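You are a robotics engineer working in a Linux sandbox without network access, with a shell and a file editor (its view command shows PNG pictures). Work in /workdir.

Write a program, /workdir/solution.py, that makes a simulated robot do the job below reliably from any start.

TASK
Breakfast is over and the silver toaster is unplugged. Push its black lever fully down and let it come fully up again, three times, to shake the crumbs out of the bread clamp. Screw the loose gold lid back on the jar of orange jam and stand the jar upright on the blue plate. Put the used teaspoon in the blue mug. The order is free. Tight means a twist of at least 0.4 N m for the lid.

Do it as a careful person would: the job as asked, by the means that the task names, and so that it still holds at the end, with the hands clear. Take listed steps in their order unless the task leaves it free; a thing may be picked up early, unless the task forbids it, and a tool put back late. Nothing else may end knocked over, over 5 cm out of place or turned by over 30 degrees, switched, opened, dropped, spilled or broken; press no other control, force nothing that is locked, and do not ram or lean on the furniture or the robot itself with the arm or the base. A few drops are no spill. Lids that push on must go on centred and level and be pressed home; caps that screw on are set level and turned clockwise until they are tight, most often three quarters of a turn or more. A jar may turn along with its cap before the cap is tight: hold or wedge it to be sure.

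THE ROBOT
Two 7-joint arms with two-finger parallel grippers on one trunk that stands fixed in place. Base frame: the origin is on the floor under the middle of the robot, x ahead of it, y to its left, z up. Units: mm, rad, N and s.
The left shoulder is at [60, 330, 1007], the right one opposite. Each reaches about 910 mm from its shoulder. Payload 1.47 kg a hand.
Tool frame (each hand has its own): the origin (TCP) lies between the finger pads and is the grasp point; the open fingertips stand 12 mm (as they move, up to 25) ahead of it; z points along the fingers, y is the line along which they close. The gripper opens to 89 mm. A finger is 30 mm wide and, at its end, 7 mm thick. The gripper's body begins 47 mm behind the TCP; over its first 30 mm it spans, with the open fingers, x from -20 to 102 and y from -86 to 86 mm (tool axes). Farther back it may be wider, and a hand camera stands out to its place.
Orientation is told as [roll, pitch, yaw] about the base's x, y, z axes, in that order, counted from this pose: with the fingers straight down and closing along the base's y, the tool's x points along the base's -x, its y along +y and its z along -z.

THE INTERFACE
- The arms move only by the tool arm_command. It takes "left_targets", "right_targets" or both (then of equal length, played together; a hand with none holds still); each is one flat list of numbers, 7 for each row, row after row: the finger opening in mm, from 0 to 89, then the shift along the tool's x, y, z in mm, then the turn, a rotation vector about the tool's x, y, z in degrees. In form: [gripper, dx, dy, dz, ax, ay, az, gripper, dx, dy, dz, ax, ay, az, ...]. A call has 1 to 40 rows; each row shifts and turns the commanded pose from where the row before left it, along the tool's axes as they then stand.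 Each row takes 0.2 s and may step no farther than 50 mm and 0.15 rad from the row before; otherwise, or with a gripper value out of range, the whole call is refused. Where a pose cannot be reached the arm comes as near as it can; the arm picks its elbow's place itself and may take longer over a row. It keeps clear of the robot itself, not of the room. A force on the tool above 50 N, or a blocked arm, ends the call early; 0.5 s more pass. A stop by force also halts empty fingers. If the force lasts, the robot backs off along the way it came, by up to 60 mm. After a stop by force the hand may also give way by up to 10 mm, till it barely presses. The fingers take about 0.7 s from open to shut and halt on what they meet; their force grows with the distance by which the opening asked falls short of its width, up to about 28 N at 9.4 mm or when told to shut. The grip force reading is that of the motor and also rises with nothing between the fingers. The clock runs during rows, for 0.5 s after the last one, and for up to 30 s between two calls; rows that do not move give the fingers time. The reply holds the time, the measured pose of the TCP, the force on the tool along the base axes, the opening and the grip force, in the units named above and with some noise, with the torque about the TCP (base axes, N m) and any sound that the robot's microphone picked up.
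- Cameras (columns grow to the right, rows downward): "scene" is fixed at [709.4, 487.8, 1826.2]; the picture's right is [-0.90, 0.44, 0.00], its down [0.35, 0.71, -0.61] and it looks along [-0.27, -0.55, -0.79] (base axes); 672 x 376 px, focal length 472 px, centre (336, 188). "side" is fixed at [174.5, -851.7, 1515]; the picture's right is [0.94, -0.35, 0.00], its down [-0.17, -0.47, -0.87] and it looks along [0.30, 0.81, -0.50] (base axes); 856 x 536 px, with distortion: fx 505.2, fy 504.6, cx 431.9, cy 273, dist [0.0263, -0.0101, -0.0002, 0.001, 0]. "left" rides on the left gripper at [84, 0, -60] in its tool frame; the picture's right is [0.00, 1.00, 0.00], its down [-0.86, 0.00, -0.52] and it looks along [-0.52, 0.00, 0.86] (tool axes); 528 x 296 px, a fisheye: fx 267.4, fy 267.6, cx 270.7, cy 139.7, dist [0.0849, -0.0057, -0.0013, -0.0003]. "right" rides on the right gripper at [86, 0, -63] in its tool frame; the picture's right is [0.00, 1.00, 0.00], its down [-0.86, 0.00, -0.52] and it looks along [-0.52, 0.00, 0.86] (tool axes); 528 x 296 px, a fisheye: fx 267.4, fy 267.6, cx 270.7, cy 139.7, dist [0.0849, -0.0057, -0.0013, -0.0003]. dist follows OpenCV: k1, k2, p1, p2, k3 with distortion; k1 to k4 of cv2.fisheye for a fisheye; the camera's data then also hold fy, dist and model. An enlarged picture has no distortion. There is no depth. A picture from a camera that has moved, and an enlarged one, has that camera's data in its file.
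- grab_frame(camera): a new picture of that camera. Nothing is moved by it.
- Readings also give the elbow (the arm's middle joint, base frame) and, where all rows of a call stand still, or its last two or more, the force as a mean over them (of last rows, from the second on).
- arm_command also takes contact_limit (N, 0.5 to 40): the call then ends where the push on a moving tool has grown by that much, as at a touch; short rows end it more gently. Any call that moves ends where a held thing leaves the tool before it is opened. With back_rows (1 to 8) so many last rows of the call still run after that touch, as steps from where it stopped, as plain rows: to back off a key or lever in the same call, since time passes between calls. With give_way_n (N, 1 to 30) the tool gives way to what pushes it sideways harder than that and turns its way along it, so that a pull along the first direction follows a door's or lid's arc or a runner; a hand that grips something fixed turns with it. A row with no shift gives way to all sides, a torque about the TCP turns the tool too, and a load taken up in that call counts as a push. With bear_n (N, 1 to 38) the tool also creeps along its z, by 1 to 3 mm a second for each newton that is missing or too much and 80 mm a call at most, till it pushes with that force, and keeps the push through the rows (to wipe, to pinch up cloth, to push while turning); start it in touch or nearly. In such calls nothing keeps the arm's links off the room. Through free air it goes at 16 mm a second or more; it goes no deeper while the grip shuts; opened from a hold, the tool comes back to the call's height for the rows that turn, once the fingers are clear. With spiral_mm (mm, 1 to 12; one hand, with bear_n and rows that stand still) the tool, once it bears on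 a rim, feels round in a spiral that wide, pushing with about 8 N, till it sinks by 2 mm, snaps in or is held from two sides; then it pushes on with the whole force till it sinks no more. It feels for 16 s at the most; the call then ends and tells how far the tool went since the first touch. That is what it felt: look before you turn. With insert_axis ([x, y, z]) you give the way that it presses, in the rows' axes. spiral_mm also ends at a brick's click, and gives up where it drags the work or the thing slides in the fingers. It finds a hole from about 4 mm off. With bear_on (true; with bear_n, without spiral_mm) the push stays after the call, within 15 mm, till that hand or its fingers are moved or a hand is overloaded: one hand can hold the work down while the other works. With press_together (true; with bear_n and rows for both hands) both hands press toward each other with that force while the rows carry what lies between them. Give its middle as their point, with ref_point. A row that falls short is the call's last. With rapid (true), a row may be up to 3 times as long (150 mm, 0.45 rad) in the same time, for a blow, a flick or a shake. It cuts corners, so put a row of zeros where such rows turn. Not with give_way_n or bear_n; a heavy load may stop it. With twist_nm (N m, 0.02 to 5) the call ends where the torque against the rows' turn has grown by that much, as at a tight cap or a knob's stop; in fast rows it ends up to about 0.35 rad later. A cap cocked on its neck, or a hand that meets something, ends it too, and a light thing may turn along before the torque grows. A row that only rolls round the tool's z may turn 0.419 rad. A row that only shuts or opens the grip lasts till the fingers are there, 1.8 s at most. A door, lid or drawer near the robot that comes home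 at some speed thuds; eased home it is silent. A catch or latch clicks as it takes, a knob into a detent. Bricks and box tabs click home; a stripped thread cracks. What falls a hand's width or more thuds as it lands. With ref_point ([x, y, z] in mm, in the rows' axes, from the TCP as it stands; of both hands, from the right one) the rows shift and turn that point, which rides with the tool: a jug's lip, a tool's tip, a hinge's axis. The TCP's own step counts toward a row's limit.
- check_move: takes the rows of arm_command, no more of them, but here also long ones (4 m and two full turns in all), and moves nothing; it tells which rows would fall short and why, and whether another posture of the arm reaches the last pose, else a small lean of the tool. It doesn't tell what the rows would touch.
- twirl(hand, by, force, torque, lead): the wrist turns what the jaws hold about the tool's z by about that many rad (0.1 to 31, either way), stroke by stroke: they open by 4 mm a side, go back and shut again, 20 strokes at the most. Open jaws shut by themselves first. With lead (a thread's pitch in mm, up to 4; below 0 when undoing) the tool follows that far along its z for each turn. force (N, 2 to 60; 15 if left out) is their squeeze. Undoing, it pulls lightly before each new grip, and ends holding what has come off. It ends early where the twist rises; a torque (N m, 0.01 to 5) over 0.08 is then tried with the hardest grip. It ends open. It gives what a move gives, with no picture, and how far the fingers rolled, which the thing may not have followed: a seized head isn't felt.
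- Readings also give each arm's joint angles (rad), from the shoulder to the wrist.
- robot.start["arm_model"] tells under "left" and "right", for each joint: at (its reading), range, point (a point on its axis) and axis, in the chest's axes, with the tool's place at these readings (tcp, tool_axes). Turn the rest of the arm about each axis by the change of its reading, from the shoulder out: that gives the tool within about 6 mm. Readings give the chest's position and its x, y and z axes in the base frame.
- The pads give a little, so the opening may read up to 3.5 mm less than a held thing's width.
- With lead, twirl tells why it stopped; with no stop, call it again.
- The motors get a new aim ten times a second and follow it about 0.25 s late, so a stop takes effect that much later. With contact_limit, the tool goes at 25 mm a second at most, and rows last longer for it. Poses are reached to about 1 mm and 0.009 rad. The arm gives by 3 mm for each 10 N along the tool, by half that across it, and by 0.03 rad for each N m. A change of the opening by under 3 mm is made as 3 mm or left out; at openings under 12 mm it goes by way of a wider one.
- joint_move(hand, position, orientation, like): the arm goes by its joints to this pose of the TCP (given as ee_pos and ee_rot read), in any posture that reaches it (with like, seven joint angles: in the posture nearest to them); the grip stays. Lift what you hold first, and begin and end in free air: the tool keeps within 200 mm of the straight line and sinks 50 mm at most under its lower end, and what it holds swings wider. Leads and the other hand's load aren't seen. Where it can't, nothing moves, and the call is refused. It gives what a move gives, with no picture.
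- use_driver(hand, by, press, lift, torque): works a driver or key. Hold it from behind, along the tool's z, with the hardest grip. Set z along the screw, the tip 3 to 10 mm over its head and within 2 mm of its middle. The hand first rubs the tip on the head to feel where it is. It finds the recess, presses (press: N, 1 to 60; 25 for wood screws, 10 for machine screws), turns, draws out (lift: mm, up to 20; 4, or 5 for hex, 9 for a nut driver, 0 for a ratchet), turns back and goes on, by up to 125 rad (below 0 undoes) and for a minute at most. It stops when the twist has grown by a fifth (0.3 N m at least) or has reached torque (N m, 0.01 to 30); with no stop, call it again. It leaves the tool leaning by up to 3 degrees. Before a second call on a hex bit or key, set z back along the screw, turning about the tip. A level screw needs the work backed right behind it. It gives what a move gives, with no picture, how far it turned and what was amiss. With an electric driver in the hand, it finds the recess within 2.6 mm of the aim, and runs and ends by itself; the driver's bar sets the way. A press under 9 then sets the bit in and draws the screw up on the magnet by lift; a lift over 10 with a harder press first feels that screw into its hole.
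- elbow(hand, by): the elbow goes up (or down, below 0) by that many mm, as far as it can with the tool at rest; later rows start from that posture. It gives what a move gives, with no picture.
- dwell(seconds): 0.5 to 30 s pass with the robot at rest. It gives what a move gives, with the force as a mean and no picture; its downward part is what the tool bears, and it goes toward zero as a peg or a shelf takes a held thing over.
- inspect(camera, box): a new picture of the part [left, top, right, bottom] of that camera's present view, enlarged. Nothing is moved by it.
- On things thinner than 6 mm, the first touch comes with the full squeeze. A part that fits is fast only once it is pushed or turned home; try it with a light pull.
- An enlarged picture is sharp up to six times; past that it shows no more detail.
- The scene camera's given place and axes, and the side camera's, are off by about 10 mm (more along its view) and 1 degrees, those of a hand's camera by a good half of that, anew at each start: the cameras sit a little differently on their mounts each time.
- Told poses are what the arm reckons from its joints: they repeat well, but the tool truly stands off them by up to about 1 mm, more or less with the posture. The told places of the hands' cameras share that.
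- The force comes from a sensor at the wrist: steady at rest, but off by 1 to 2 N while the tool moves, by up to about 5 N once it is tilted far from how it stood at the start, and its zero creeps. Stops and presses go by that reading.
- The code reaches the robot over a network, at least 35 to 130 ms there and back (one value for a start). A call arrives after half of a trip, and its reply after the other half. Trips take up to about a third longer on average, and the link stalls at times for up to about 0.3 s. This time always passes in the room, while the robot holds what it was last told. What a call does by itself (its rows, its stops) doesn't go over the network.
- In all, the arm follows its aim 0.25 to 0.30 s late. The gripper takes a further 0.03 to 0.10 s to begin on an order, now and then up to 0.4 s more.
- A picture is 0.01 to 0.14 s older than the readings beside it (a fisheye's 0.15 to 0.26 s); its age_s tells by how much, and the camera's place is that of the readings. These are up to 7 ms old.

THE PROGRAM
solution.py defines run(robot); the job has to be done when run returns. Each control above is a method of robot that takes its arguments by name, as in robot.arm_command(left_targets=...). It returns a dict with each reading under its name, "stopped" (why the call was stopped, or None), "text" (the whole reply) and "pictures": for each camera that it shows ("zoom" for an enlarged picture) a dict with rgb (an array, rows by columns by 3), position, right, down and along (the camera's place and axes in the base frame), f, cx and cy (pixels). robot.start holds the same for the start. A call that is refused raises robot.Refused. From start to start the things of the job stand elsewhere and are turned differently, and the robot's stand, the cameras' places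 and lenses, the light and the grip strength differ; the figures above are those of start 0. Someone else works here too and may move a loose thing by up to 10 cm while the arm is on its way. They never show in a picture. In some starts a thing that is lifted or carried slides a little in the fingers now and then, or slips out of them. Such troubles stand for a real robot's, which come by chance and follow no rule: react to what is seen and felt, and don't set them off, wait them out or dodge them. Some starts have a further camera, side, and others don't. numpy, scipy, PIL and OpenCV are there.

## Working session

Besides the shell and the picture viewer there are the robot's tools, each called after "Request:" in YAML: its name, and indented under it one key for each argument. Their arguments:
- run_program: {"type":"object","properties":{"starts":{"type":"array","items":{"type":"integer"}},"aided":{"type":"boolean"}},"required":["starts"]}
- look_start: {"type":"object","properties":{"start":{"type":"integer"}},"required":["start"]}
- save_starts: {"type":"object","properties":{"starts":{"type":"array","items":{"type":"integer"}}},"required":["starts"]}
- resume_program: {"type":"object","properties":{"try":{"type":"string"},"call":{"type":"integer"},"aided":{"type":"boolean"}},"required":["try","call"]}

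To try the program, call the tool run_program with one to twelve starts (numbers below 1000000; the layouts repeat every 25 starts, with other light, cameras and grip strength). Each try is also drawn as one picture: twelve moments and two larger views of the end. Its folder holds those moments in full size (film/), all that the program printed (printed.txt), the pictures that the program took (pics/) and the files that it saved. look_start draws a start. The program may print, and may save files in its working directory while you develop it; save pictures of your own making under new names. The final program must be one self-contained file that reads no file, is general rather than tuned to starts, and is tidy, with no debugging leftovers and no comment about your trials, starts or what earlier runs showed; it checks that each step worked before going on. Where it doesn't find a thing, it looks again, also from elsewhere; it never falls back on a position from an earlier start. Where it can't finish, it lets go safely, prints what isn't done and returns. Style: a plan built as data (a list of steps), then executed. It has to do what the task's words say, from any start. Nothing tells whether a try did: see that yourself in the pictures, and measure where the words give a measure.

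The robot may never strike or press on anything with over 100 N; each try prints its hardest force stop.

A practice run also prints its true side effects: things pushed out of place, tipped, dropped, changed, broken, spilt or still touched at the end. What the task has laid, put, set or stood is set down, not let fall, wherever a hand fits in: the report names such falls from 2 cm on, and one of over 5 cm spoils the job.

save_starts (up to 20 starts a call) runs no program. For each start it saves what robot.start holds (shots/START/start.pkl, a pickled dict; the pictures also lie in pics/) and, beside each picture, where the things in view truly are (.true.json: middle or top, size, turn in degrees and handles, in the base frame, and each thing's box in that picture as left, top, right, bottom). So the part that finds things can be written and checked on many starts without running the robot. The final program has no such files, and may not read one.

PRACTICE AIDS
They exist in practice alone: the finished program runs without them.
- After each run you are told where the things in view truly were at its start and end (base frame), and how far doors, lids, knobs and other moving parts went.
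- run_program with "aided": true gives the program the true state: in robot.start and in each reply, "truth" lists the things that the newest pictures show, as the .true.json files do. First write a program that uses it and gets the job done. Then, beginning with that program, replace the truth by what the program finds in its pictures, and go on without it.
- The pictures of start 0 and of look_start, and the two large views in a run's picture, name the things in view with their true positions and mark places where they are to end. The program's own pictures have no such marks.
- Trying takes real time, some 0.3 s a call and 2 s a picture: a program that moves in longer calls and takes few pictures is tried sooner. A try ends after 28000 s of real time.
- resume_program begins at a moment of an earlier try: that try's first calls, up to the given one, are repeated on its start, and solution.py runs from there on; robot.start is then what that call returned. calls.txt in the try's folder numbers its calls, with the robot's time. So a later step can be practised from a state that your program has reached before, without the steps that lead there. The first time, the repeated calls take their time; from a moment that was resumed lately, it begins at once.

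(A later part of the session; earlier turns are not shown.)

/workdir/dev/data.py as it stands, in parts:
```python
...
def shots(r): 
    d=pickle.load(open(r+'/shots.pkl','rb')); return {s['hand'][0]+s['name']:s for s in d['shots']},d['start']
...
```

```bash
cd /workdir && cat src/c_view.py src/d_round.py src/e_outline.py; cat dev/mk.sh dev/wrap.py dev/lg.sh dev/ctx.sh; ls runs | tail -20
```

```text
# ---------------------------------------------------------------- pictures

def ramp(values, low, high):
    return np.clip((values - low) / (high - low), 0, 1)


class View:
    """An enlarged picture from a hand camera, with the camera's place."""

    def __init__(self, picture, arm):
        self.hand = arm.name
        self.rgb = np.ascontiguousarray(picture["rgb"])
        self.focal, self.centre = picture["f"], np.array([picture["cx"], picture["cy"]])
        axes = np.c_[picture["right"], picture["down"], picture["along"]]
        self.told = np.array(picture["position"]), Rotation.from_matrix(axes).as_matrix()
        self.mount(np.zeros(6))
        self.clear = self.beside_fingers(arm.pose, arm.width)
        self.colours = self.sort_colours()

    def beside_fingers(self, pose, opening):
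        """1 where the picture shows the room, 0 where the hand's own fingers may hide it."""
        clear = np.ones(self.rgb.shape[:2], np.uint8)
        inner, tip = opening / 2 - 3, fingertip(opening) + 2
        for side in (-1, 1):
            corners = np.array([[x, side * (inner + y), z] for x in (-17, 17)
                                for y, z in ((0, tip), (15, tip), (0, -45), (45, -45))])
            cv2.fillConvexPoly(clear, cv2.convexHull(self.project(pose[0] + corners @ pose[1].T).astype(np.int32)), 0)
        return clear

    def sort_colours(self):
        """How surely each pixel is gold, orange, blue or not the counter's brown (0 to 1); how cool and how light it is."""
        red, green, blue = np.log(cv2.GaussianBlur(self.rgb.astype(np.float32), (0, 0), 0.8) + 8).transpose(2, 0, 1)
        cool = np.minimum(green - red, 0.1)
        return {"gold": ramp(green - blue, 0.33, 0.6) * ramp(red - green, 0.45, 0.3),
                "orange": ramp(red - blue, 0.6, 0.95) * ramp(red - green, 0.28, 0.4) * ramp(green - blue, 0.2, 0.35),
                "blue": ramp(blue - red, 0.15, 0.5), "pale": ramp(cool - np.median(cool), 0.05, 0.14),
                "cool": cool, "light": green}

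    def mount(self, error):
        """Correct the told place by the camera's shift (mm) and turn (degrees) on its mount."""
        self.origin = self.told[0] + self.told[1] @ error[:3]
        self.axes = self.told[1] @ turn(np.radians(error[3:]))

    def project(self, points):
        local = (np.asarray(points, float) - self.origin) @ self.axes
        return self.centre + self.focal * local[..., :2] / np.maximum(local[..., 2:], 1.0)

    def sample(self, image, points):
        """An image's values where a grid of points shows; 0 outside it."""
        return cv2.remap(image, self.project(points).astype(np.float32), None, cv2.INTER_LINEAR)

    def rays(self, pixels):
        local = (np.asarray(pixels, float) - self.centre) / self.focal
        return local @ self.axes[:, :2].T + self.axes[:, 2]

    def on_level(self, pixels, z):
        """Where the rays of these pixels meet a level plane."""
        rays = self.rays(pixels)
        return self.origin + rays * (z - self.origin[2]) / np.minimum(rays[..., 2:], -1e-3)


def shared_features(views):
    """Spots seen in two views: (one view, the other, their pixels in each)."""
    sift, matcher = cv2.SIFT_create(1500, contrastThreshold=0.02), cv2.BFMatcher()
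    found = [(view, *sift.detectAndCompute(cv2.cvtColor(view.rgb, cv2.COLOR_RGB2GRAY), view.clear))
             for view in views]
    for (a, spots_a, looks_a), (b, spots_b, looks_b) in itertools.combinations(found, 2):
        if min(len(spots_a), len(spots_b)) < 2:
            continue
        pairs = [(spots_a[best.queryIdx].pt, spots_b[best.trainIdx].pt)
                 for best, second in matcher.knnMatch(looks_a, looks_b, 2) if best.distance < 0.75 * second.distance]
        if pairs:
            yield a, b, *np.array(pairs).transpose(1, 0, 2) - 0.25


def calibrate(views, level=None):
    """Make all views agree on the counter's grain.

    Returns both cameras' mount errors, the counter's height (unless given) and points where it is bare.
    """
    shared = list(shared_features(views))
    if not shared:
        raise Failed("the pictures share nothing")

    def on_counter(guess):
        for view in views:
            view.mount(guess[:6] if view.hand == "left" else guess[6:12])
        z = level or guess[12]
        return np.concatenate([np.stack([a.on_level(in_a, z), b.on_level(in_b, z)], 1)[..., :2]
                               for a, b, in_a, in_b in shared])

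    def mismatch(guess):
        return np.diff(on_counter(guess), axis=1)[:, 0]

    def agreeing(guess, reach):
        return np.linalg.norm(mismatch(guess), axis=1) < reach

    lowest = min(view.origin[2] for view in views)
    guess = prior = max((np.r_[np.zeros(12), z] for z in np.arange(lowest - 600, lowest - 100, 10)),
                        key=lambda flat: agreeing(flat, 12).sum())
    slack = np.r_[np.tile([6.0, 6.0, 6.0, 0.6, 0.6, 0.6], 2), 50.0]
    for reach in (25, 6, 2.5):
        kept = agreeing(guess, reach)
        if kept.sum() < 100:
            raise Failed("the pictures share too little of the counter")
        guess = optimize.least_squares(lambda g: np.r_[mismatch(g)[kept].ravel(), (g - prior) / slack], guess,
                                       loss="soft_l1", f_scale=reach / 4).x
    return {"left": guess[:6], "right": guess[6:12]}, level or guess[12], on_counter(guess)[kept, 0]


def top_grid(view, z, step):
    """A level grid of points over what the view shows from steeply above."""
    reach = 1.6 * (view.origin[2] - z)
    offsets = np.arange(-reach, reach, step)
    return at(view.origin, z) + np.stack(np.meshgrid(offsets, offsets, [0.0], indexing="ij"), -1)[:, :, 0]

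# ---------------------------------------------------------------- finding round things

@dataclass(frozen=True)
class Round:
    """A round thing: its colour, and its coloured part as rings of (radius, height)."""
    colour: str
    rings: tuple
    height: float
    mouth: float = 0.0

    @property
    def radius(self):
        return max(radius for radius, _ in self.rings)


ROUND = {
    "lid": Round("gold", ((30.5, 1), (30.5, 13)), 14),
    "jar": Round("orange", ((35, 6), (36.5, 10), (36.5, 54), (33, 64)), 103),
    "mug": Round("blue", ((36, 2), (39, 15), (39, 94)), 95, mouth=37),
    "plate": Round("blue", ((65, 0), (99, 19)), 20),
}
CLOSE_UP = {**ROUND, "mug": replace(ROUND["mug"], colour="pale", mouth=0.0)}
CIRCLE = np.array([heading(angle) for angle in range(0, 360, 9)])


def climb(score, start, steps):
    """The nearest peak of a score, sought with ever smaller steps."""
    best = np.array(start, float)
    top = score(best)
    for step in steps:
        for _ in range(12):
            tries = [best + sign * shift for shift in np.eye(len(best)) * step for sign in (1, -1)]
            scores = [score(trial) for trial in tries]
            if max(scores) <= top:
                break
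            best, top = tries[int(np.argmax(scores))], max(scores)
    return best, top


def outline(view, foot, rings, spare=0.0):
    points = np.concatenate([foot + (radius + spare) * CIRCLE + z * UP for radius, z in rings])
    return cv2.convexHull(view.project(points).astype(np.float32))[:, 0]


def outline_fit(view, shape, foot):
    """How well the colour fills the thing's outline and ends there, and how much of it is in view."""
    outer, inner = outline(view, foot, shape.rings, 7.0), outline(view, foot, shape.rings)
    mouth = outline(view, foot, [(shape.mouth, shape.height)]) if shape.mouth else []
    left, top = np.maximum(outer.min(0), 0).astype(int)
    right, bottom = np.minimum(outer.max(0) + 1, view.clear.shape[::-1]).astype(int)
    if right <= left or bottom <= top or np.abs(outer).max() > 3000:
        return 0.0, 0.0
    zones = np.zeros((bottom - top, right - left), np.uint8)
    for zone, corners in ((1, outer), (2, inner), (1, mouth)):
        if len(corners):
            cv2.fillConvexPoly(zones, np.round(16 * (corners - [left, top])).astype(np.int32), zone, shift=4)
    zones *= view.clear[top:bottom, left:right]
    counts = np.bincount(zones.ravel(), minlength=3)
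    sums = np.bincount(zones.ravel(), view.colours[shape.colour][top:bottom, left:right].ravel(), 3)
    _, spill, fill = sums / np.maximum(counts, 1)
    return fill - spill, min(1.0, counts[1:].sum() / cv2.contourArea(outer)) ** 2


def round_fit(views, shape, foot):
    fits, weights = np.array([outline_fit(view, shape, foot) for view in views]).T
    return fits @ weights / (weights.sum() + 0.05)


def round_guesses(views, shape, level):
    """Places under big enough patches of the thing's colour."""
    guesses = []
    for view in views:
        patches = ((view.colours[shape.colour] > 0.5) * view.clear).astype(np.uint8)
        _, _, stats, centres = cv2.connectedComponentsWithStats(cv2.morphologyEx(patches, cv2.MORPH_OPEN, np.ones((3, 3))))
        for area, centre in zip(stats[1:, cv2.CC_STAT_AREA], centres[1:]):
            spot = view.on_level(centre, level + shape.rings[-1][1] / 2)
            size = np.sqrt(area) * np.linalg.norm(spot - view.origin) / view.focal
            if size > 0.7 * shape.radius and all(gap(spot, other) > 0.6 * shape.radius for other in guesses):
                guesses.append(spot[:2])
    return guesses


def find_round(views, shape, *levels):
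    """The foot of a round thing that stands at one of these levels; None if the views don't show it."""
    around = np.array(list(itertools.product((-1, -0.5, 0, 0.5, 1), repeat=2))) * shape.radius * 0.8
    best, best_fit = None, 0.4
    for level in levels:
        def score(xy):
            return round_fit(views, shape, at(xy, level))

        peaks = [climb(score, max(guess + around, key=score), (12, 5)) for guess in round_guesses(views, shape, level)]
        if peaks:
            xy, fit = climb(score, max(peaks, key=lambda peak: peak[1])[0], (3, 1.5, 0.7, 0.3))
            if fit > best_fit:
                best, best_fit = at(xy, level), fit
    return best


def find_handle(views, foot):
    """The bearing of the mug's handle: the blue that stands out from its body."""
    angles = np.arange(0, 360, 6)
    loops = np.array([[foot + reach * heading(angle) + z * UP
                       for reach, z in ((52, 82), (66, 75), (72, 58), (66, 38), (52, 26))] for angle in angles])
    votes = np.zeros(len(angles))
    for view in views:
        body = np.clip(outline(view, foot, ROUND["mug"].rings, 3.0), -3000, 3000).astype(np.int32)
        votes += view.sample(cv2.fillConvexPoly(view.colours["blue"].copy(), body, 0), loops).sum(1)
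    return angles[np.argmax(votes)]


def rim_fit(view, foot):
    """The share of the mug's rim that shows against the counter, seen from just above it."""
    rings = foot + ROUND["mug"].height * UP + np.array([35.0, 46.0])[:, None, None] * CIRCLE
    inside, outside = view.sample(view.colours["pale"], rings)
    return np.mean(inside - outside)

# ---------------------------------------------------------------- finding the teaspoon and the lever

class Outline:
    """A thing with two like flanks, known by pairs of points just inside and just outside its outline.

    The pairs are (x, y, z inside, x, y, z outside) along one flank, in two parts that must both show.
    `contrast` is by how much the cue differs inside; `facing` is the side from which it can be seen.
    """

    def __init__(self, parts, cue, contrast, facing):
        flank = np.concatenate(parts).reshape(-1, 2, 3).swapaxes(0, 1)
        self.probes = np.stack([flank, flank * [1, -1, 1]], 1).reshape(-1, 3)
        self.split, self.cue, self.contrast, self.facing = len(parts[0]), cue, contrast, np.array(facing)

    def fits(self, views, places, level):
        """For each place (x, y, bearing): how clearly the views show the thing there, from 0 to 1."""
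        places = np.atleast_2d(places)
        turns = turn(np.radians(places[:, 2:]) * UP)
        points = self.probes @ turns.transpose(0, 2, 1) + np.c_[places[:, :2], np.full(len(places), level)][:, None]
        total, weight = 0.0, 0.3
        for view in views:
            values = view.sample(view.colours[self.cue], points).reshape(len(places), 2, 2, -1)
            steps = np.tanh((values[:, 0] - values[:, 1]) / self.contrast)
            steps = np.maximum((steps.mean(1) + steps.min(1)) / 2, -0.3)
            first, second = (np.maximum(part.mean(1), 0) for part in np.split(steps, [self.split], 1))
            sight = view.origin - points.mean(1)
            squarely = np.sum(sight * (turns @ self.facing), 1) > 0.6 * np.linalg.norm(sight, axis=1)
            seen = squarely * view.sample(view.clear, points).mean(1) ** 4
            total, weight = total + seen * np.sqrt(first * second), weight + seen
        return total / weight


def spoon_outline():
    """x runs from the spoon's middle toward its bowl."""
    along, arc = np.linspace(-65, 18, 16), np.radians(np.linspace(0, 125, 8))
    half, height = np.interp(along, (-60, 18), (4.5, 2.5)), np.interp(along, (-70, -30, 18), (2, 5, 12))
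    handle = np.c_[along, 0.4 * half, height, along, half + 2.5, height]
    ends = [[48 + 19 * np.cos(a), 11.5 * np.sin(a), 10, 48 + 26.5 * np.cos(a), 18 * np.sin(a), 10] for a in arc]
    ends += [[-67, y, 2, -74, y, 2] for y in (1, 2.5)]
    return Outline((handle, ends), "cool", 0.1, (0, 0, 1))


def lever_outline():
    """The raised knob over its slot; x runs from the knob's middle into the toaster."""
    slot = [[14, 1.5, z, 14, 6, z] for z in range(78, 125, 8)] + [[14, y, 75.5, 14, y, 69.5] for y in (0, 1, 2)]
    knob = [[x, 13, 161, x, 19.5, 161] for x in (-4, 0, 4)]
    knob += [[-8, y, 157, -11.5, y, 153] for y in (8, 12)] + [[9, y, 162, 13, y, 166] for y in (8, 12)]
    return Outline((slot, knob), "light", -0.5, (-1, 0, 0.2))


SPOON, LEVER = spoon_outline(), lever_outline()
LEVER_TOP, LEVER_TRAVEL = 162.0, 76.0


def find_spoon(views, level):
    """The middle of the spoon on the counter and the bearing of its bowl; None if it isn't seen."""
    bowls = []
    for view in views:
        grid = top_grid(view, level + 10, 3.0)
        cool = view.colours["cool"] - np.median(view.colours["cool"])
        cool = view.sample(np.minimum(cool, 0.15) * view.clear, grid)
        blob = ndimage.gaussian_filter(cool, 3) - ndimage.gaussian_filter(cool, 8)
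        peaks = (blob == ndimage.maximum_filter(blob, 7)) & (blob > 0.025)
        bowls += list(grid[peaks][np.argsort(-blob[peaks])[:40], :2])
    angles = np.arange(0, 360, 4.0)
    back = -48 * np.array([heading(angle)[:2] for angle in angles])
    guesses = []
    for bowl in bowls:
        places = np.c_[bowl + back, angles]
        fits = SPOON.fits(views, places, level)
        guesses.append((fits.max(), places[fits.argmax()]))
    guesses.sort(key=lambda guess: -guess[0])
    peaks = [climb(lambda place: SPOON.fits(views, place, level)[0], place, (6, 3, 1.5, 0.5))
             for _, place in guesses[:6]]
    place, fit = max(peaks, key=lambda peak: peak[1], default=(None, 0))
    return (at(place, level), place[2]) if fit > 0.47 else None


def find_lever(views, level, near=(750, 0), reach=(250, 450)):
    """The top of the toaster's raised knob, sought about a place; None if it isn't seen."""
    def score(xy):
        return LEVER.fits(views, [*xy, 0], level)[0]

    across = np.arange(-reach[1], reach[1], 3.0) + near[1]
    rows = np.array([np.c_[np.full(len(across), x), across, np.zeros(len(across))]
                     for x in np.arange(-reach[0], reach[0], 4.0) + near[0]])
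    fits = np.concatenate([LEVER.fits(views, row, level) for row in rows])
    xy, fit = climb(score, rows.reshape(-1, 3)[fits.argmax(), :2], (2, 1, 0.4))
    return at(xy, level + LEVER_TOP) if fit > 0.4 else None
#!/bin/bash
cd /workdir; cat src/*.py dev/wrap.py > solution.py; python -c "import solution" && rm -rf __pycache__


# ======================= dev wrapper
import sys, pickle, time, traceback
_run = run
TRUTH = {}
NAMES = dict(lid='lid', jar='apricot jam jar', mug='mug blue_top', plate='side plate_top', spoon='teaspoon', lever='toaster lever')
def _true(name):
    t = TRUTH.get(NAMES[name])
    if t is None: return None
    return np.array(t['handles'][0] if name == 'lever' else t.get('centre', t.get('top')), float)
def _err(name, p):
    t = _true(name)
    return None if p is None else (p.round(1).tolist() if t is None else f"{p.round(1).tolist()} err {(p - t)[:2].round(1).tolist()}")
class Proxy:
    def __init__(s, robot): s._r = robot; s.start = robot.start; s.Refused = robot.Refused; s.n = 0
    def __getattr__(s, name):
        f = getattr(s._r, name)
        def call(**kw):
            s.n += 1
            try: r = f(**kw)
            except s.Refused as e:
                print(f'#{s.n} {name} REFUSED {e}'); raise
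            for t in r.get('truth', []): TRUTH[t['name'] + ('_top' if 'top' in t else '')] = t
            h = kw.get('hand') or kw.get('camera') or ('left' if 'left_targets' in kw else 'right')
            if h + '_ee_pos' in r:
                opts = {k: v for k, v in kw.items() if not k.endswith('_targets') and k not in ('hand', 'position', 'orientation', 'like')}
                extra = [x for x in r['text'].split('\n') if x and not x.startswith(('left_', 'right_', 'chest', 't:', 'truth'))]
                print(f"#{s.n} {r['t']:.0f}s {name[:3]} {h[0]} {len(kw.get(h + '_targets', [])) // 7} {opts or ''} p{r[h + '_ee_pos']} F{r[h + '_force']} T{r[h + '_ft_torque']} w{r[h + '_width']}", 'STOP ' + r['stopped'] if r['stopped'] else '', ('| ' + ' '.join(extra)[:300]) if extra else '')
            else: print(f'#{s.n} {name} {h}')
            return r
        return call
SHOTS = []
TRIES = 4
def _patch():
    look = Job.look
    def look2(self, arm):
        v = look(self, arm); v.n = self.robot.n; self.last = v
        SHOTS.append(dict(n=v.n, hand=arm.name, pose=arm.pose, width=arm.width, mount=self.mounts[arm.name], truth=dict(TRUTH), kitchen=(self.kitchen.level, dict(self.kitchen.places), self.kitchen.bowl_bearing)))
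        return v
    Job.look = look2
    sip = Job.see_in_place
    def sip2(self, arm, name):
        try: sip(self, arm, name)
        finally: print('== inplace', name, round(rim_fit(self.last, self.kitchen[name]) if name == 'mug' else round_fit([self.last], ROUND[name], self.kitchen[name]), 2))
    Job.see_in_place = sip2
    g = globals(); ft, fn = find_things, find_near
    def ft2(*a):
        k = ft(*a); print('== SURVEY level', round(k.level, 1), 'bowl', round(k.bowl_bearing), 'handle', k.handle_bearing)
        for n, p in k.places.items(): print('==    ', n, _err(n, p))
        return k
    def fn2(views, k, name):
        p = fn(views, k, name); print('== near', name, _err(name, p)); return p
    g.update(find_things=ft2, find_near=fn2)
    for i, st in enumerate(PLAN):
        def do(job, st=st):
            print('== STEP', st.what); st.do(job); print('== STEP OK')
        PLAN[i] = replace(st, do=do)
class Tee:
    def __init__(s): s.f = open('log.txt', 'w', buffering=1); s.o = sys.stdout
    def write(s, x):
        s.f.write(x)
        if x.startswith(('Setback', 'Not done', 'The job')): s.o.write(x[:160] + '\n')
    def flush(s): pass
def run(robot):
    sys.stdout = Tee(); _patch()
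    try: _run(Proxy(robot))
    except Exception: traceback.print_exc(file=sys.stdout); raise
    finally: pickle.dump(SHOTS, open('shots.pkl', 'wb'))
#!/bin/bash
# lg.sh RUN FROM TO [W]
R=$(ls -d /workdir/runs/$1* | tail -1)
sed -n "${2:-1},${3:-99999}p" $R/log.txt | grep -v -E "inspect| joi |arm [lr] 1  p.*w88" | sed -E 's/\| (right|left) joints allow[^]]*\]//; s/stopped in row ([0-9]+) \([a-z]+ hand\)/r\1/; s/the force on the tool changed by as much as was asked.*/touch/; s/; the commanded pose.*//; s/, /,/g' | cut -c1-${4:-220}
#!/bin/bash
# ctx.sh RUN N [W]: N lines before each setback
R=$(ls -d /workdir/runs/$1* | tail -1)
grep -v -E "arm [lr] 1  p.*w88" $R/log.txt | grep -B ${2:-8} Setback | sed -E 's/\| (right|left) joints allow[^]]*\]//; s/stopped in row ([0-9]+) \([a-z]+ hand\)/r\1/; s/the force on the tool changed by as much as was asked.*/touch/; s/; the commanded pose.*//; s/, /,/g' | cut -c1-${3:-200}
010_start32
010_start33
010_start34
010_start35
010_start36
010_start37
011_start1
012_start0
013_start0
013_start1
014_start0
014_start1
014_start2
014_start3
015_start4
015_start5
015_start6
015_start7
015_start8
015_start9
```

```bash
cd /workdir && dev/ctx.sh 015_start8 14 220; ls runs/015_start8
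```

```text
#340 607s arm r 1  p[624.0,-365.6,944.4] F[-0.3,-0.3,0.2] T[0.06,-0.04,-0.01] w8.2  
#341 608s arm r 2  p[624.0,-365.1,966.1] F[0.1,-0.3,0.1] T[0.08,0.0,-0.02] w8.2  
#342 610s arm r 7  p[583.9,-362.9,1085.5] F[0.2,-0.6,-0.1] T[0.1,0.02,-0.03] w8.2  
#343 612s arm r 4  p[602.8,-293.2,1084.8] F[-0.3,-0.4,-0.3] T[0.08,-0.04,-0.01] w8.2  
#344 613s arm r 3  p[602.8,-292.7,1085.5] F[0.0,-0.4,-0.3] T[0.08,-0.02,-0.02] w8.2  
#345 614s arm r 3  p[602.9,-293.3,1085.3] F[-0.2,-0.2,0.1] T[0.06,-0.05,0.0] w8.2  
#346 615s arm r 3  p[603.2,-293.2,1086.0] F[0.0,-0.1,-0.1] T[0.05,0.0,0.0] w8.2  
#347 618s arm r 13  p[574.4,-290.8,1128.9] F[-0.1,-0.6,-0.1] T[0.05,0.02,0.02] w8.2  
#348 619s arm r 1  p[574.5,-290.6,1128.8] F[-0.2,-0.6,-0.2] T[0.05,0.01,0.01] w8.2  
#349 inspect right
== near mug [628.6,-209.3,915.5] err [-0.4,-0.3]
#350 622s arm r 9  p[642.9,-184.5,1128.5] F[-0.3,-0.4,-0.1] T[0.01,0.0,-0.01] w8.2  
#351 630s arm r 40 {'contact_limit': 2} p[631.6,-204.5,1014.8] F[0.4,-0.3,1.6] T[0.05,0.03,0.04] w8.2  
#352 631s arm r 1 {'contact_limit': 2} p[630.6,-204.7,1011.5] F[0.3,0.1,1.8] T[0.03,0.08,0.03] w8.2  
Setback: the spoon did not reach the mug's bottom
calls.txt
film
film.png
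log.txt
pics
printed.txt
shots.pkl
solution.py
```

```bash
cd /workdir && for s in 4 5 6 7 8 9; do echo "--- $s"; grep -A7 "near mug" runs/015_start$s/log.txt | sed -E 's/\| (right|left) joints allow[^]]*\]//; s/stopped in row ([0-9]+) \([a-z]+ hand\)/r\1/; s/the force on the tool changed by as much as was asked.*/touch/; s/; the commanded pose.*//; s/, /,/g' | cut -c1-170; done
```

```text
--- 4
== near mug [739.7,-221.8,914.4] err [1.7,1.2]
#297 534s arm r 9  p[762.1,-238.5,1128.2] F[-0.4,1.2,0.7] T[-0.06,0.02,-0.11] w8.1  
#298 543s arm r 40 {'contact_limit': 2} p[744.1,-224.6,1015.9] F[-1.3,1.3,1.4] T[-0.08,0.02,-0.09] w8.1 STOP r40: touch
#299 544s arm r 1  p[744.3,-224.5,1016.1] F[-1.0,1.4,1.1] T[-0.08,0.03,-0.09] w8.1  
#300 inspect right
== inplace mug 0.57
#301 545s arm r 1  p[745.2,-225.5,1016.9] F[-1.4,0.6,2.6] T[-0.09,-0.04,-0.1] w21.7  
== STEP OK
--- 5
== near mug [733.8,-252.3,914.2] err [0.8,-2.3]
#346 647s arm r 9  p[754.5,-272.8,1126.0] F[0.0,-0.1,-0.5] T[0.0,-0.01,0.0] w8.0  
#347 648s arm r 1  p[756.6,-269.2,1127.0] F[-0.1,-0.2,-0.4] T[0.03,-0.03,0.02] w8.0  
#348 657s arm r 40 {'contact_limit': 2} p[739.6,-254.9,1018.6] F[-0.7,0.7,0.0] T[-0.02,-0.02,-0.01] w8.0 STOP r40: touch
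#349 658s arm r 1  p[739.7,-255.3,1018.8] F[-0.3,0.9,-0.2] T[-0.03,-0.02,-0.01] w8.0  
#350 inspect right
== inplace mug 0.65
#351 659s arm r 1  p[739.8,-255.7,1019.3] F[-0.5,1.0,1.8] T[-0.05,-0.03,-0.01] w21.9  
--- 6
== near mug [562.4,-339.9,914.6] err [1.4,0.1]
#359 688s arm r 9  p[581.2,-360.1,1127.9] F[-1.9,1.5,2.8] T[0.13,0.07,0.09] w8.1  
#360 697s arm r 40 {'contact_limit': 2} p[565.2,-343.7,1015.4] F[-3.0,2.1,3.3] T[0.13,0.04,0.11] w8.1 STOP r40: touch
#361 698s arm r 1  p[565.8,-343.6,1015.9] F[-3.2,1.7,3.6] T[0.15,0.03,0.13] w8.1  
#362 inspect right
== inplace mug 0.56
#363 699s arm r 1  p[565.6,-343.5,1016.4] F[-2.9,1.3,4.3] T[0.11,-0.01,0.1] w21.6  
== STEP OK
--- 7
== near mug [577.2,-367.9,914.0] err [-1.8,-0.9]
#301 546s arm r 9  p[595.3,-389.9,1126.6] F[0.3,-0.5,-1.0] T[-0.01,-0.01,-0.02] w7.9  
#302 555s arm r 40 {'contact_limit': 2} p[580.8,-371.8,1013.2] F[-0.2,0.1,-0.4] T[0.0,0.01,0.02] w7.9 STOP r40: touch
#303 556s arm r 1  p[580.5,-372.7,1013.3] F[0.3,1.0,-0.7] T[0.0,-0.03,0.02] w7.9  
#304 inspect right
== inplace mug 0.56
#305 557s arm r 1  p[580.4,-372.5,1013.3] F[0.4,0.5,-0.6] T[-0.01,-0.03,0.02] w21.4  
== STEP OK
--- 8
== near mug [628.6,-209.3,915.5] err [-0.4,-0.3]
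#350 622s arm r 9  p[642.9,-184.5,1128.5] F[-0.3,-0.4,-0.1] T[0.01,0.0,-0.01] w8.2  
#351 630s arm r 40 {'contact_limit': 2} p[631.6,-204.5,1014.8] F[0.4,-0.3,1.6] T[0.05,0.03,0.04] w8.2  
#352 631s arm r 1 {'contact_limit': 2} p[630.6,-204.7,1011.5] F[0.3,0.1,1.8] T[0.03,0.08,0.03] w8.2  
Setback: the spoon did not reach the mug's bottom
#353 632s arm l 1  p[300.1,430.1,1280.2] F[-0.4,-0.1,-0.9] T[0.0,-0.06,0.0] w88.7  
#354 634s arm r 8  p[642.8,-185.5,1129.4] F[0.2,-0.6,-0.3] T[0.05,0.04,0.04] w8.2  
#355 636s arm r 9  p[573.1,-292.2,1129.5] F[0.0,-0.1,-0.1] T[0.0,0.04,0.0] w8.2  
--
== near mug [627.8,-209.2,915.5] err [-1.2,-0.2]
#423 752s arm r 9  p[642.5,-185.6,1128.9] F[-0.2,-0.4,-0.2] T[0.03,0.02,-0.02] w8.2  
#424 761s arm r 40 {'contact_limit': 2} p[630.4,-204.5,1016.1] F[-0.1,-0.5,-0.2] T[0.04,0.01,0.0] w8.2 STOP r40: touch
#425 761s arm r 1  p[630.5,-204.4,1016.6] F[-0.3,-0.3,-0.1] T[0.01,-0.01,-0.04] w8.2  
#426 inspect right
== inplace mug 0.74
#427 762s arm r 1  p[630.7,-204.7,1016.8] F[0.2,-0.7,0.1] T[0.05,-0.01,-0.02] w21.8  
== STEP OK
--- 9
== near mug [573.0,-247.6,914.6] err [1.0,0.4]
#345 599s arm r 9  p[590.1,-223.7,1126.9] F[0.6,-0.2,-0.7] T[0.04,0.01,0.05] w8.1  
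#346 607s arm r 40 {'contact_limit': 2} p[576.9,-243.4,1015.6] F[0.5,-1.0,0.0] T[0.04,0.06,0.08] w8.1 STOP r40: touch
#347 608s arm r 1  p[577.0,-243.2,1015.8] F[0.4,-0.9,-0.2] T[0.04,0.06,0.08] w8.1  
#348 inspect right
== inplace mug 0.7
#349 609s arm r 1  p[576.5,-242.7,1016.3] F[0.3,-1.0,1.9] T[0.11,0.01,0.08] w21.3  
== STEP OK
```

View /workdir/runs/015_start7/film.png

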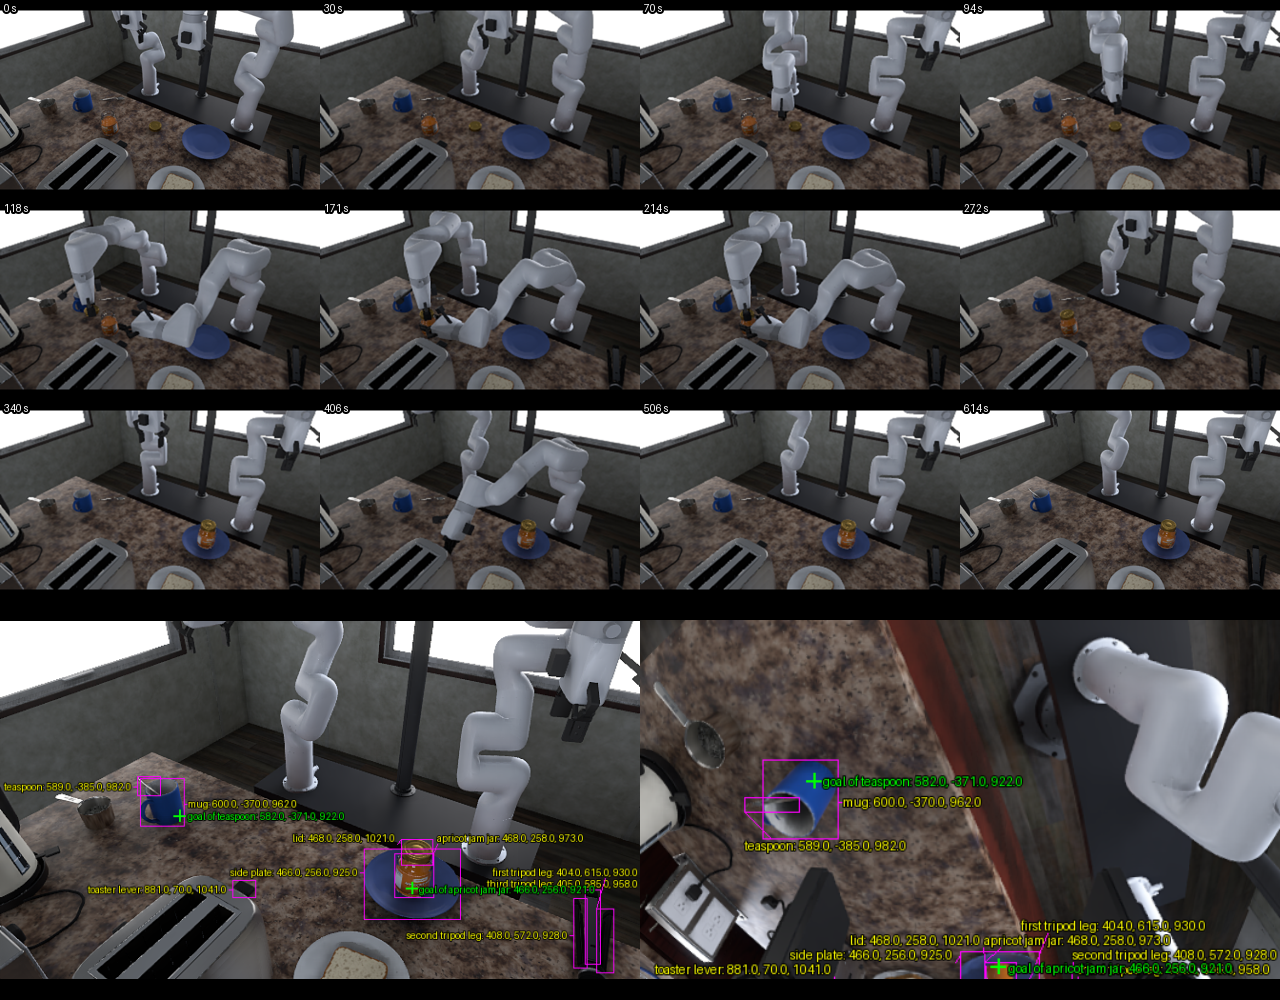

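```bash
cd /workdir/dev && cat > t_mugmove.py <<'E'
import pickle,sys,glob,numpy as np
for r in sys.argv[1:]:
    S=pickle.load(open(glob.glob(f'../runs/{r}*')[-1]+'/shots.pkl','rb')); last=None; print(r)
    for s in S:
        t=s['truth'].get('mug blue_top'); sp=s['truth'].get('teaspoon')
        if t is None: continue
        k=(t['top'],t.get('turn'),sp and sp['centre'],sp and sp['size'])
        if k!=last: print('  ',s['n'],k)
        last=k
E
python t_mugmove.py 015_start6 015_start7 015_start5 015_start8; grep -A16 "near mug" ../runs/015_start7/log.txt | cut -c1-150
```

```text
015_start6
   4 ([561.0, -340.0, 922.0], None, [419.0, -210.0, 922.0], [140.0, 29.0, 14.0])
   358 ([561.0, -340.0, 922.0], None, [499.0, -275.0, 1096.0], [140.0, 29.0, 14.0])
   362 ([561.0, -340.0, 922.0], None, [572.0, -350.0, 984.0], [140.0, 29.0, 14.0])
   371 ([562.0, -343.0, 922.0], None, [575.0, -353.0, 983.0], [140.0, 29.0, 14.0])
015_start7
   4 ([579.0, -367.0, 922.0], None, [446.0, -305.0, 922.0], [140.0, 29.0, 14.0])
   300 ([579.0, -367.0, 922.0], None, [519.0, -302.0, 1097.0], [140.0, 29.0, 14.0])
   304 ([580.0, -368.0, 922.0], None, [586.0, -380.0, 983.0], [140.0, 29.0, 14.0])
   313 ([582.0, -371.0, 922.0], None, [589.0, -385.0, 982.0], [140.0, 29.0, 14.0])
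015_start5
   4 ([733.0, -250.0, 922.0], None, [411.0, -63.0, 922.0], [140.0, 29.0, 14.0])
   345 ([733.0, -250.0, 922.0], None, [661.0, -197.0, 1091.0], [140.0, 29.0, 14.0])
   350 ([733.0, -250.0, 922.0], None, [745.0, -260.0, 984.0], [140.0, 29.0, 14.0])
   359 ([734.0, -250.0, 922.0], None, [746.0, -261.0, 983.0], [140.0, 29.0, 14.0])
015_start8
   4 ([629.0, -209.0, 922.0], None, [600.0, -375.0, 922.0], [140.0, 29.0, 14.0])
   349 ([629.0, -209.0, 922.0], None, [578.0, -285.0, 1096.0], [140.0, 29.0, 14.0])
   370 ([629.0, -209.0, 922.0], None, [600.0, -376.0, 922.0], [140.0, 29.0, 14.0])
   422 ([629.0, -209.0, 922.0], None, [577.0, -286.0, 1095.0], [140.0, 29.0, 14.0])
   426 ([629.0, -209.0, 922.0], None, [634.0, -199.0, 984.0], [140.0, 29.0, 14.0])
   435 ([629.0, -209.0, 922.0], None, [635.0, -196.0, 982.0], [140.0, 29.0, 14.0])
== near mug [577.2, -367.9, 914.0] err [-1.8, -0.9]
#301 546s arm r 9  p[595.3, -389.9, 1126.6] F[0.3, -0.5, -1.0] T[-0.01, -0.01, -0.02] w7.9  | right joints allow a turn about the tool's z of: [1.745,
#302 555s arm r 40 {'contact_limit': 2} p[580.8, -371.8, 1013.2] F[-0.2, 0.1, -0.4] T[0.0, 0.01, 0.02] w7.9 STOP stopped in row 40 (right hand): the f
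#303 556s arm r 1  p[580.5, -372.7, 1013.3] F[0.3, 1.0, -0.7] T[0.0, -0.03, 0.02] w7.9  | right joints allow a turn about the tool's z of: [1.396, -4.
#304 inspect right
== inplace mug 0.56
#305 557s arm r 1  p[580.4, -372.5, 1013.3] F[0.4, 0.5, -0.6] T[-0.01, -0.03, 0.02] w21.4  | right joints allow a turn about the tool's z of: [1.396, 
== STEP OK
#306 557s arm l 1  p[299.8, 429.5, 1280.0] F[-0.6, 0.6, -0.4] T[-0.08, -0.08, 0.0] w88.8  | left joints allow a turn about the tool's z of: [5.934, -1
#307 559s arm r 2  p[553.5, -341.7, 1050.8] F[0.4, -0.4, -0.3] T[0.03, 0.01, -0.01] w21.4  | right joints allow a turn about the tool's z of: [2.793, 
#308 560s arm r 5  p[553.6, -342.9, 1189.4] F[0.4, -0.6, -0.6] T[0.02, 0.0, 0.0] w21.4  | right joints allow a turn about the tool's z of: [2.967, -4.
#309 562s joi r 0  p[300.3, -430.3, 1279.8] F[0.2, -0.4, -0.8] T[0.05, 0.02, -0.01] w21.4  
#310 564s arm r 1  p[300.0, -430.3, 1280.0] F[-0.2, -0.2, -0.5] T[0.03, -0.02, 0.0] w88.4  | right joints allow a turn about the tool's z of: [1.745, 
#311 569s joi r 0  p[399.4, -59.8, 1280.3] F[0.0, -0.3, -0.7] T[0.05, 0.0, 0.0] w88.4  
#312 570s arm r 1  p[399.6, -60.0, 1280.2] F[0.1, -0.4, -0.6] T[0.07, 0.01, -0.01] w88.4  | right joints allow a turn about the tool's z of: [5.585, -
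#313 inspect right
#314 571s joi r 0  p[398.9, -331.4, 1280.0] F[-1.1, -0.8, -0.6] T[0.12, -0.09, 0.0] w88.4  
```

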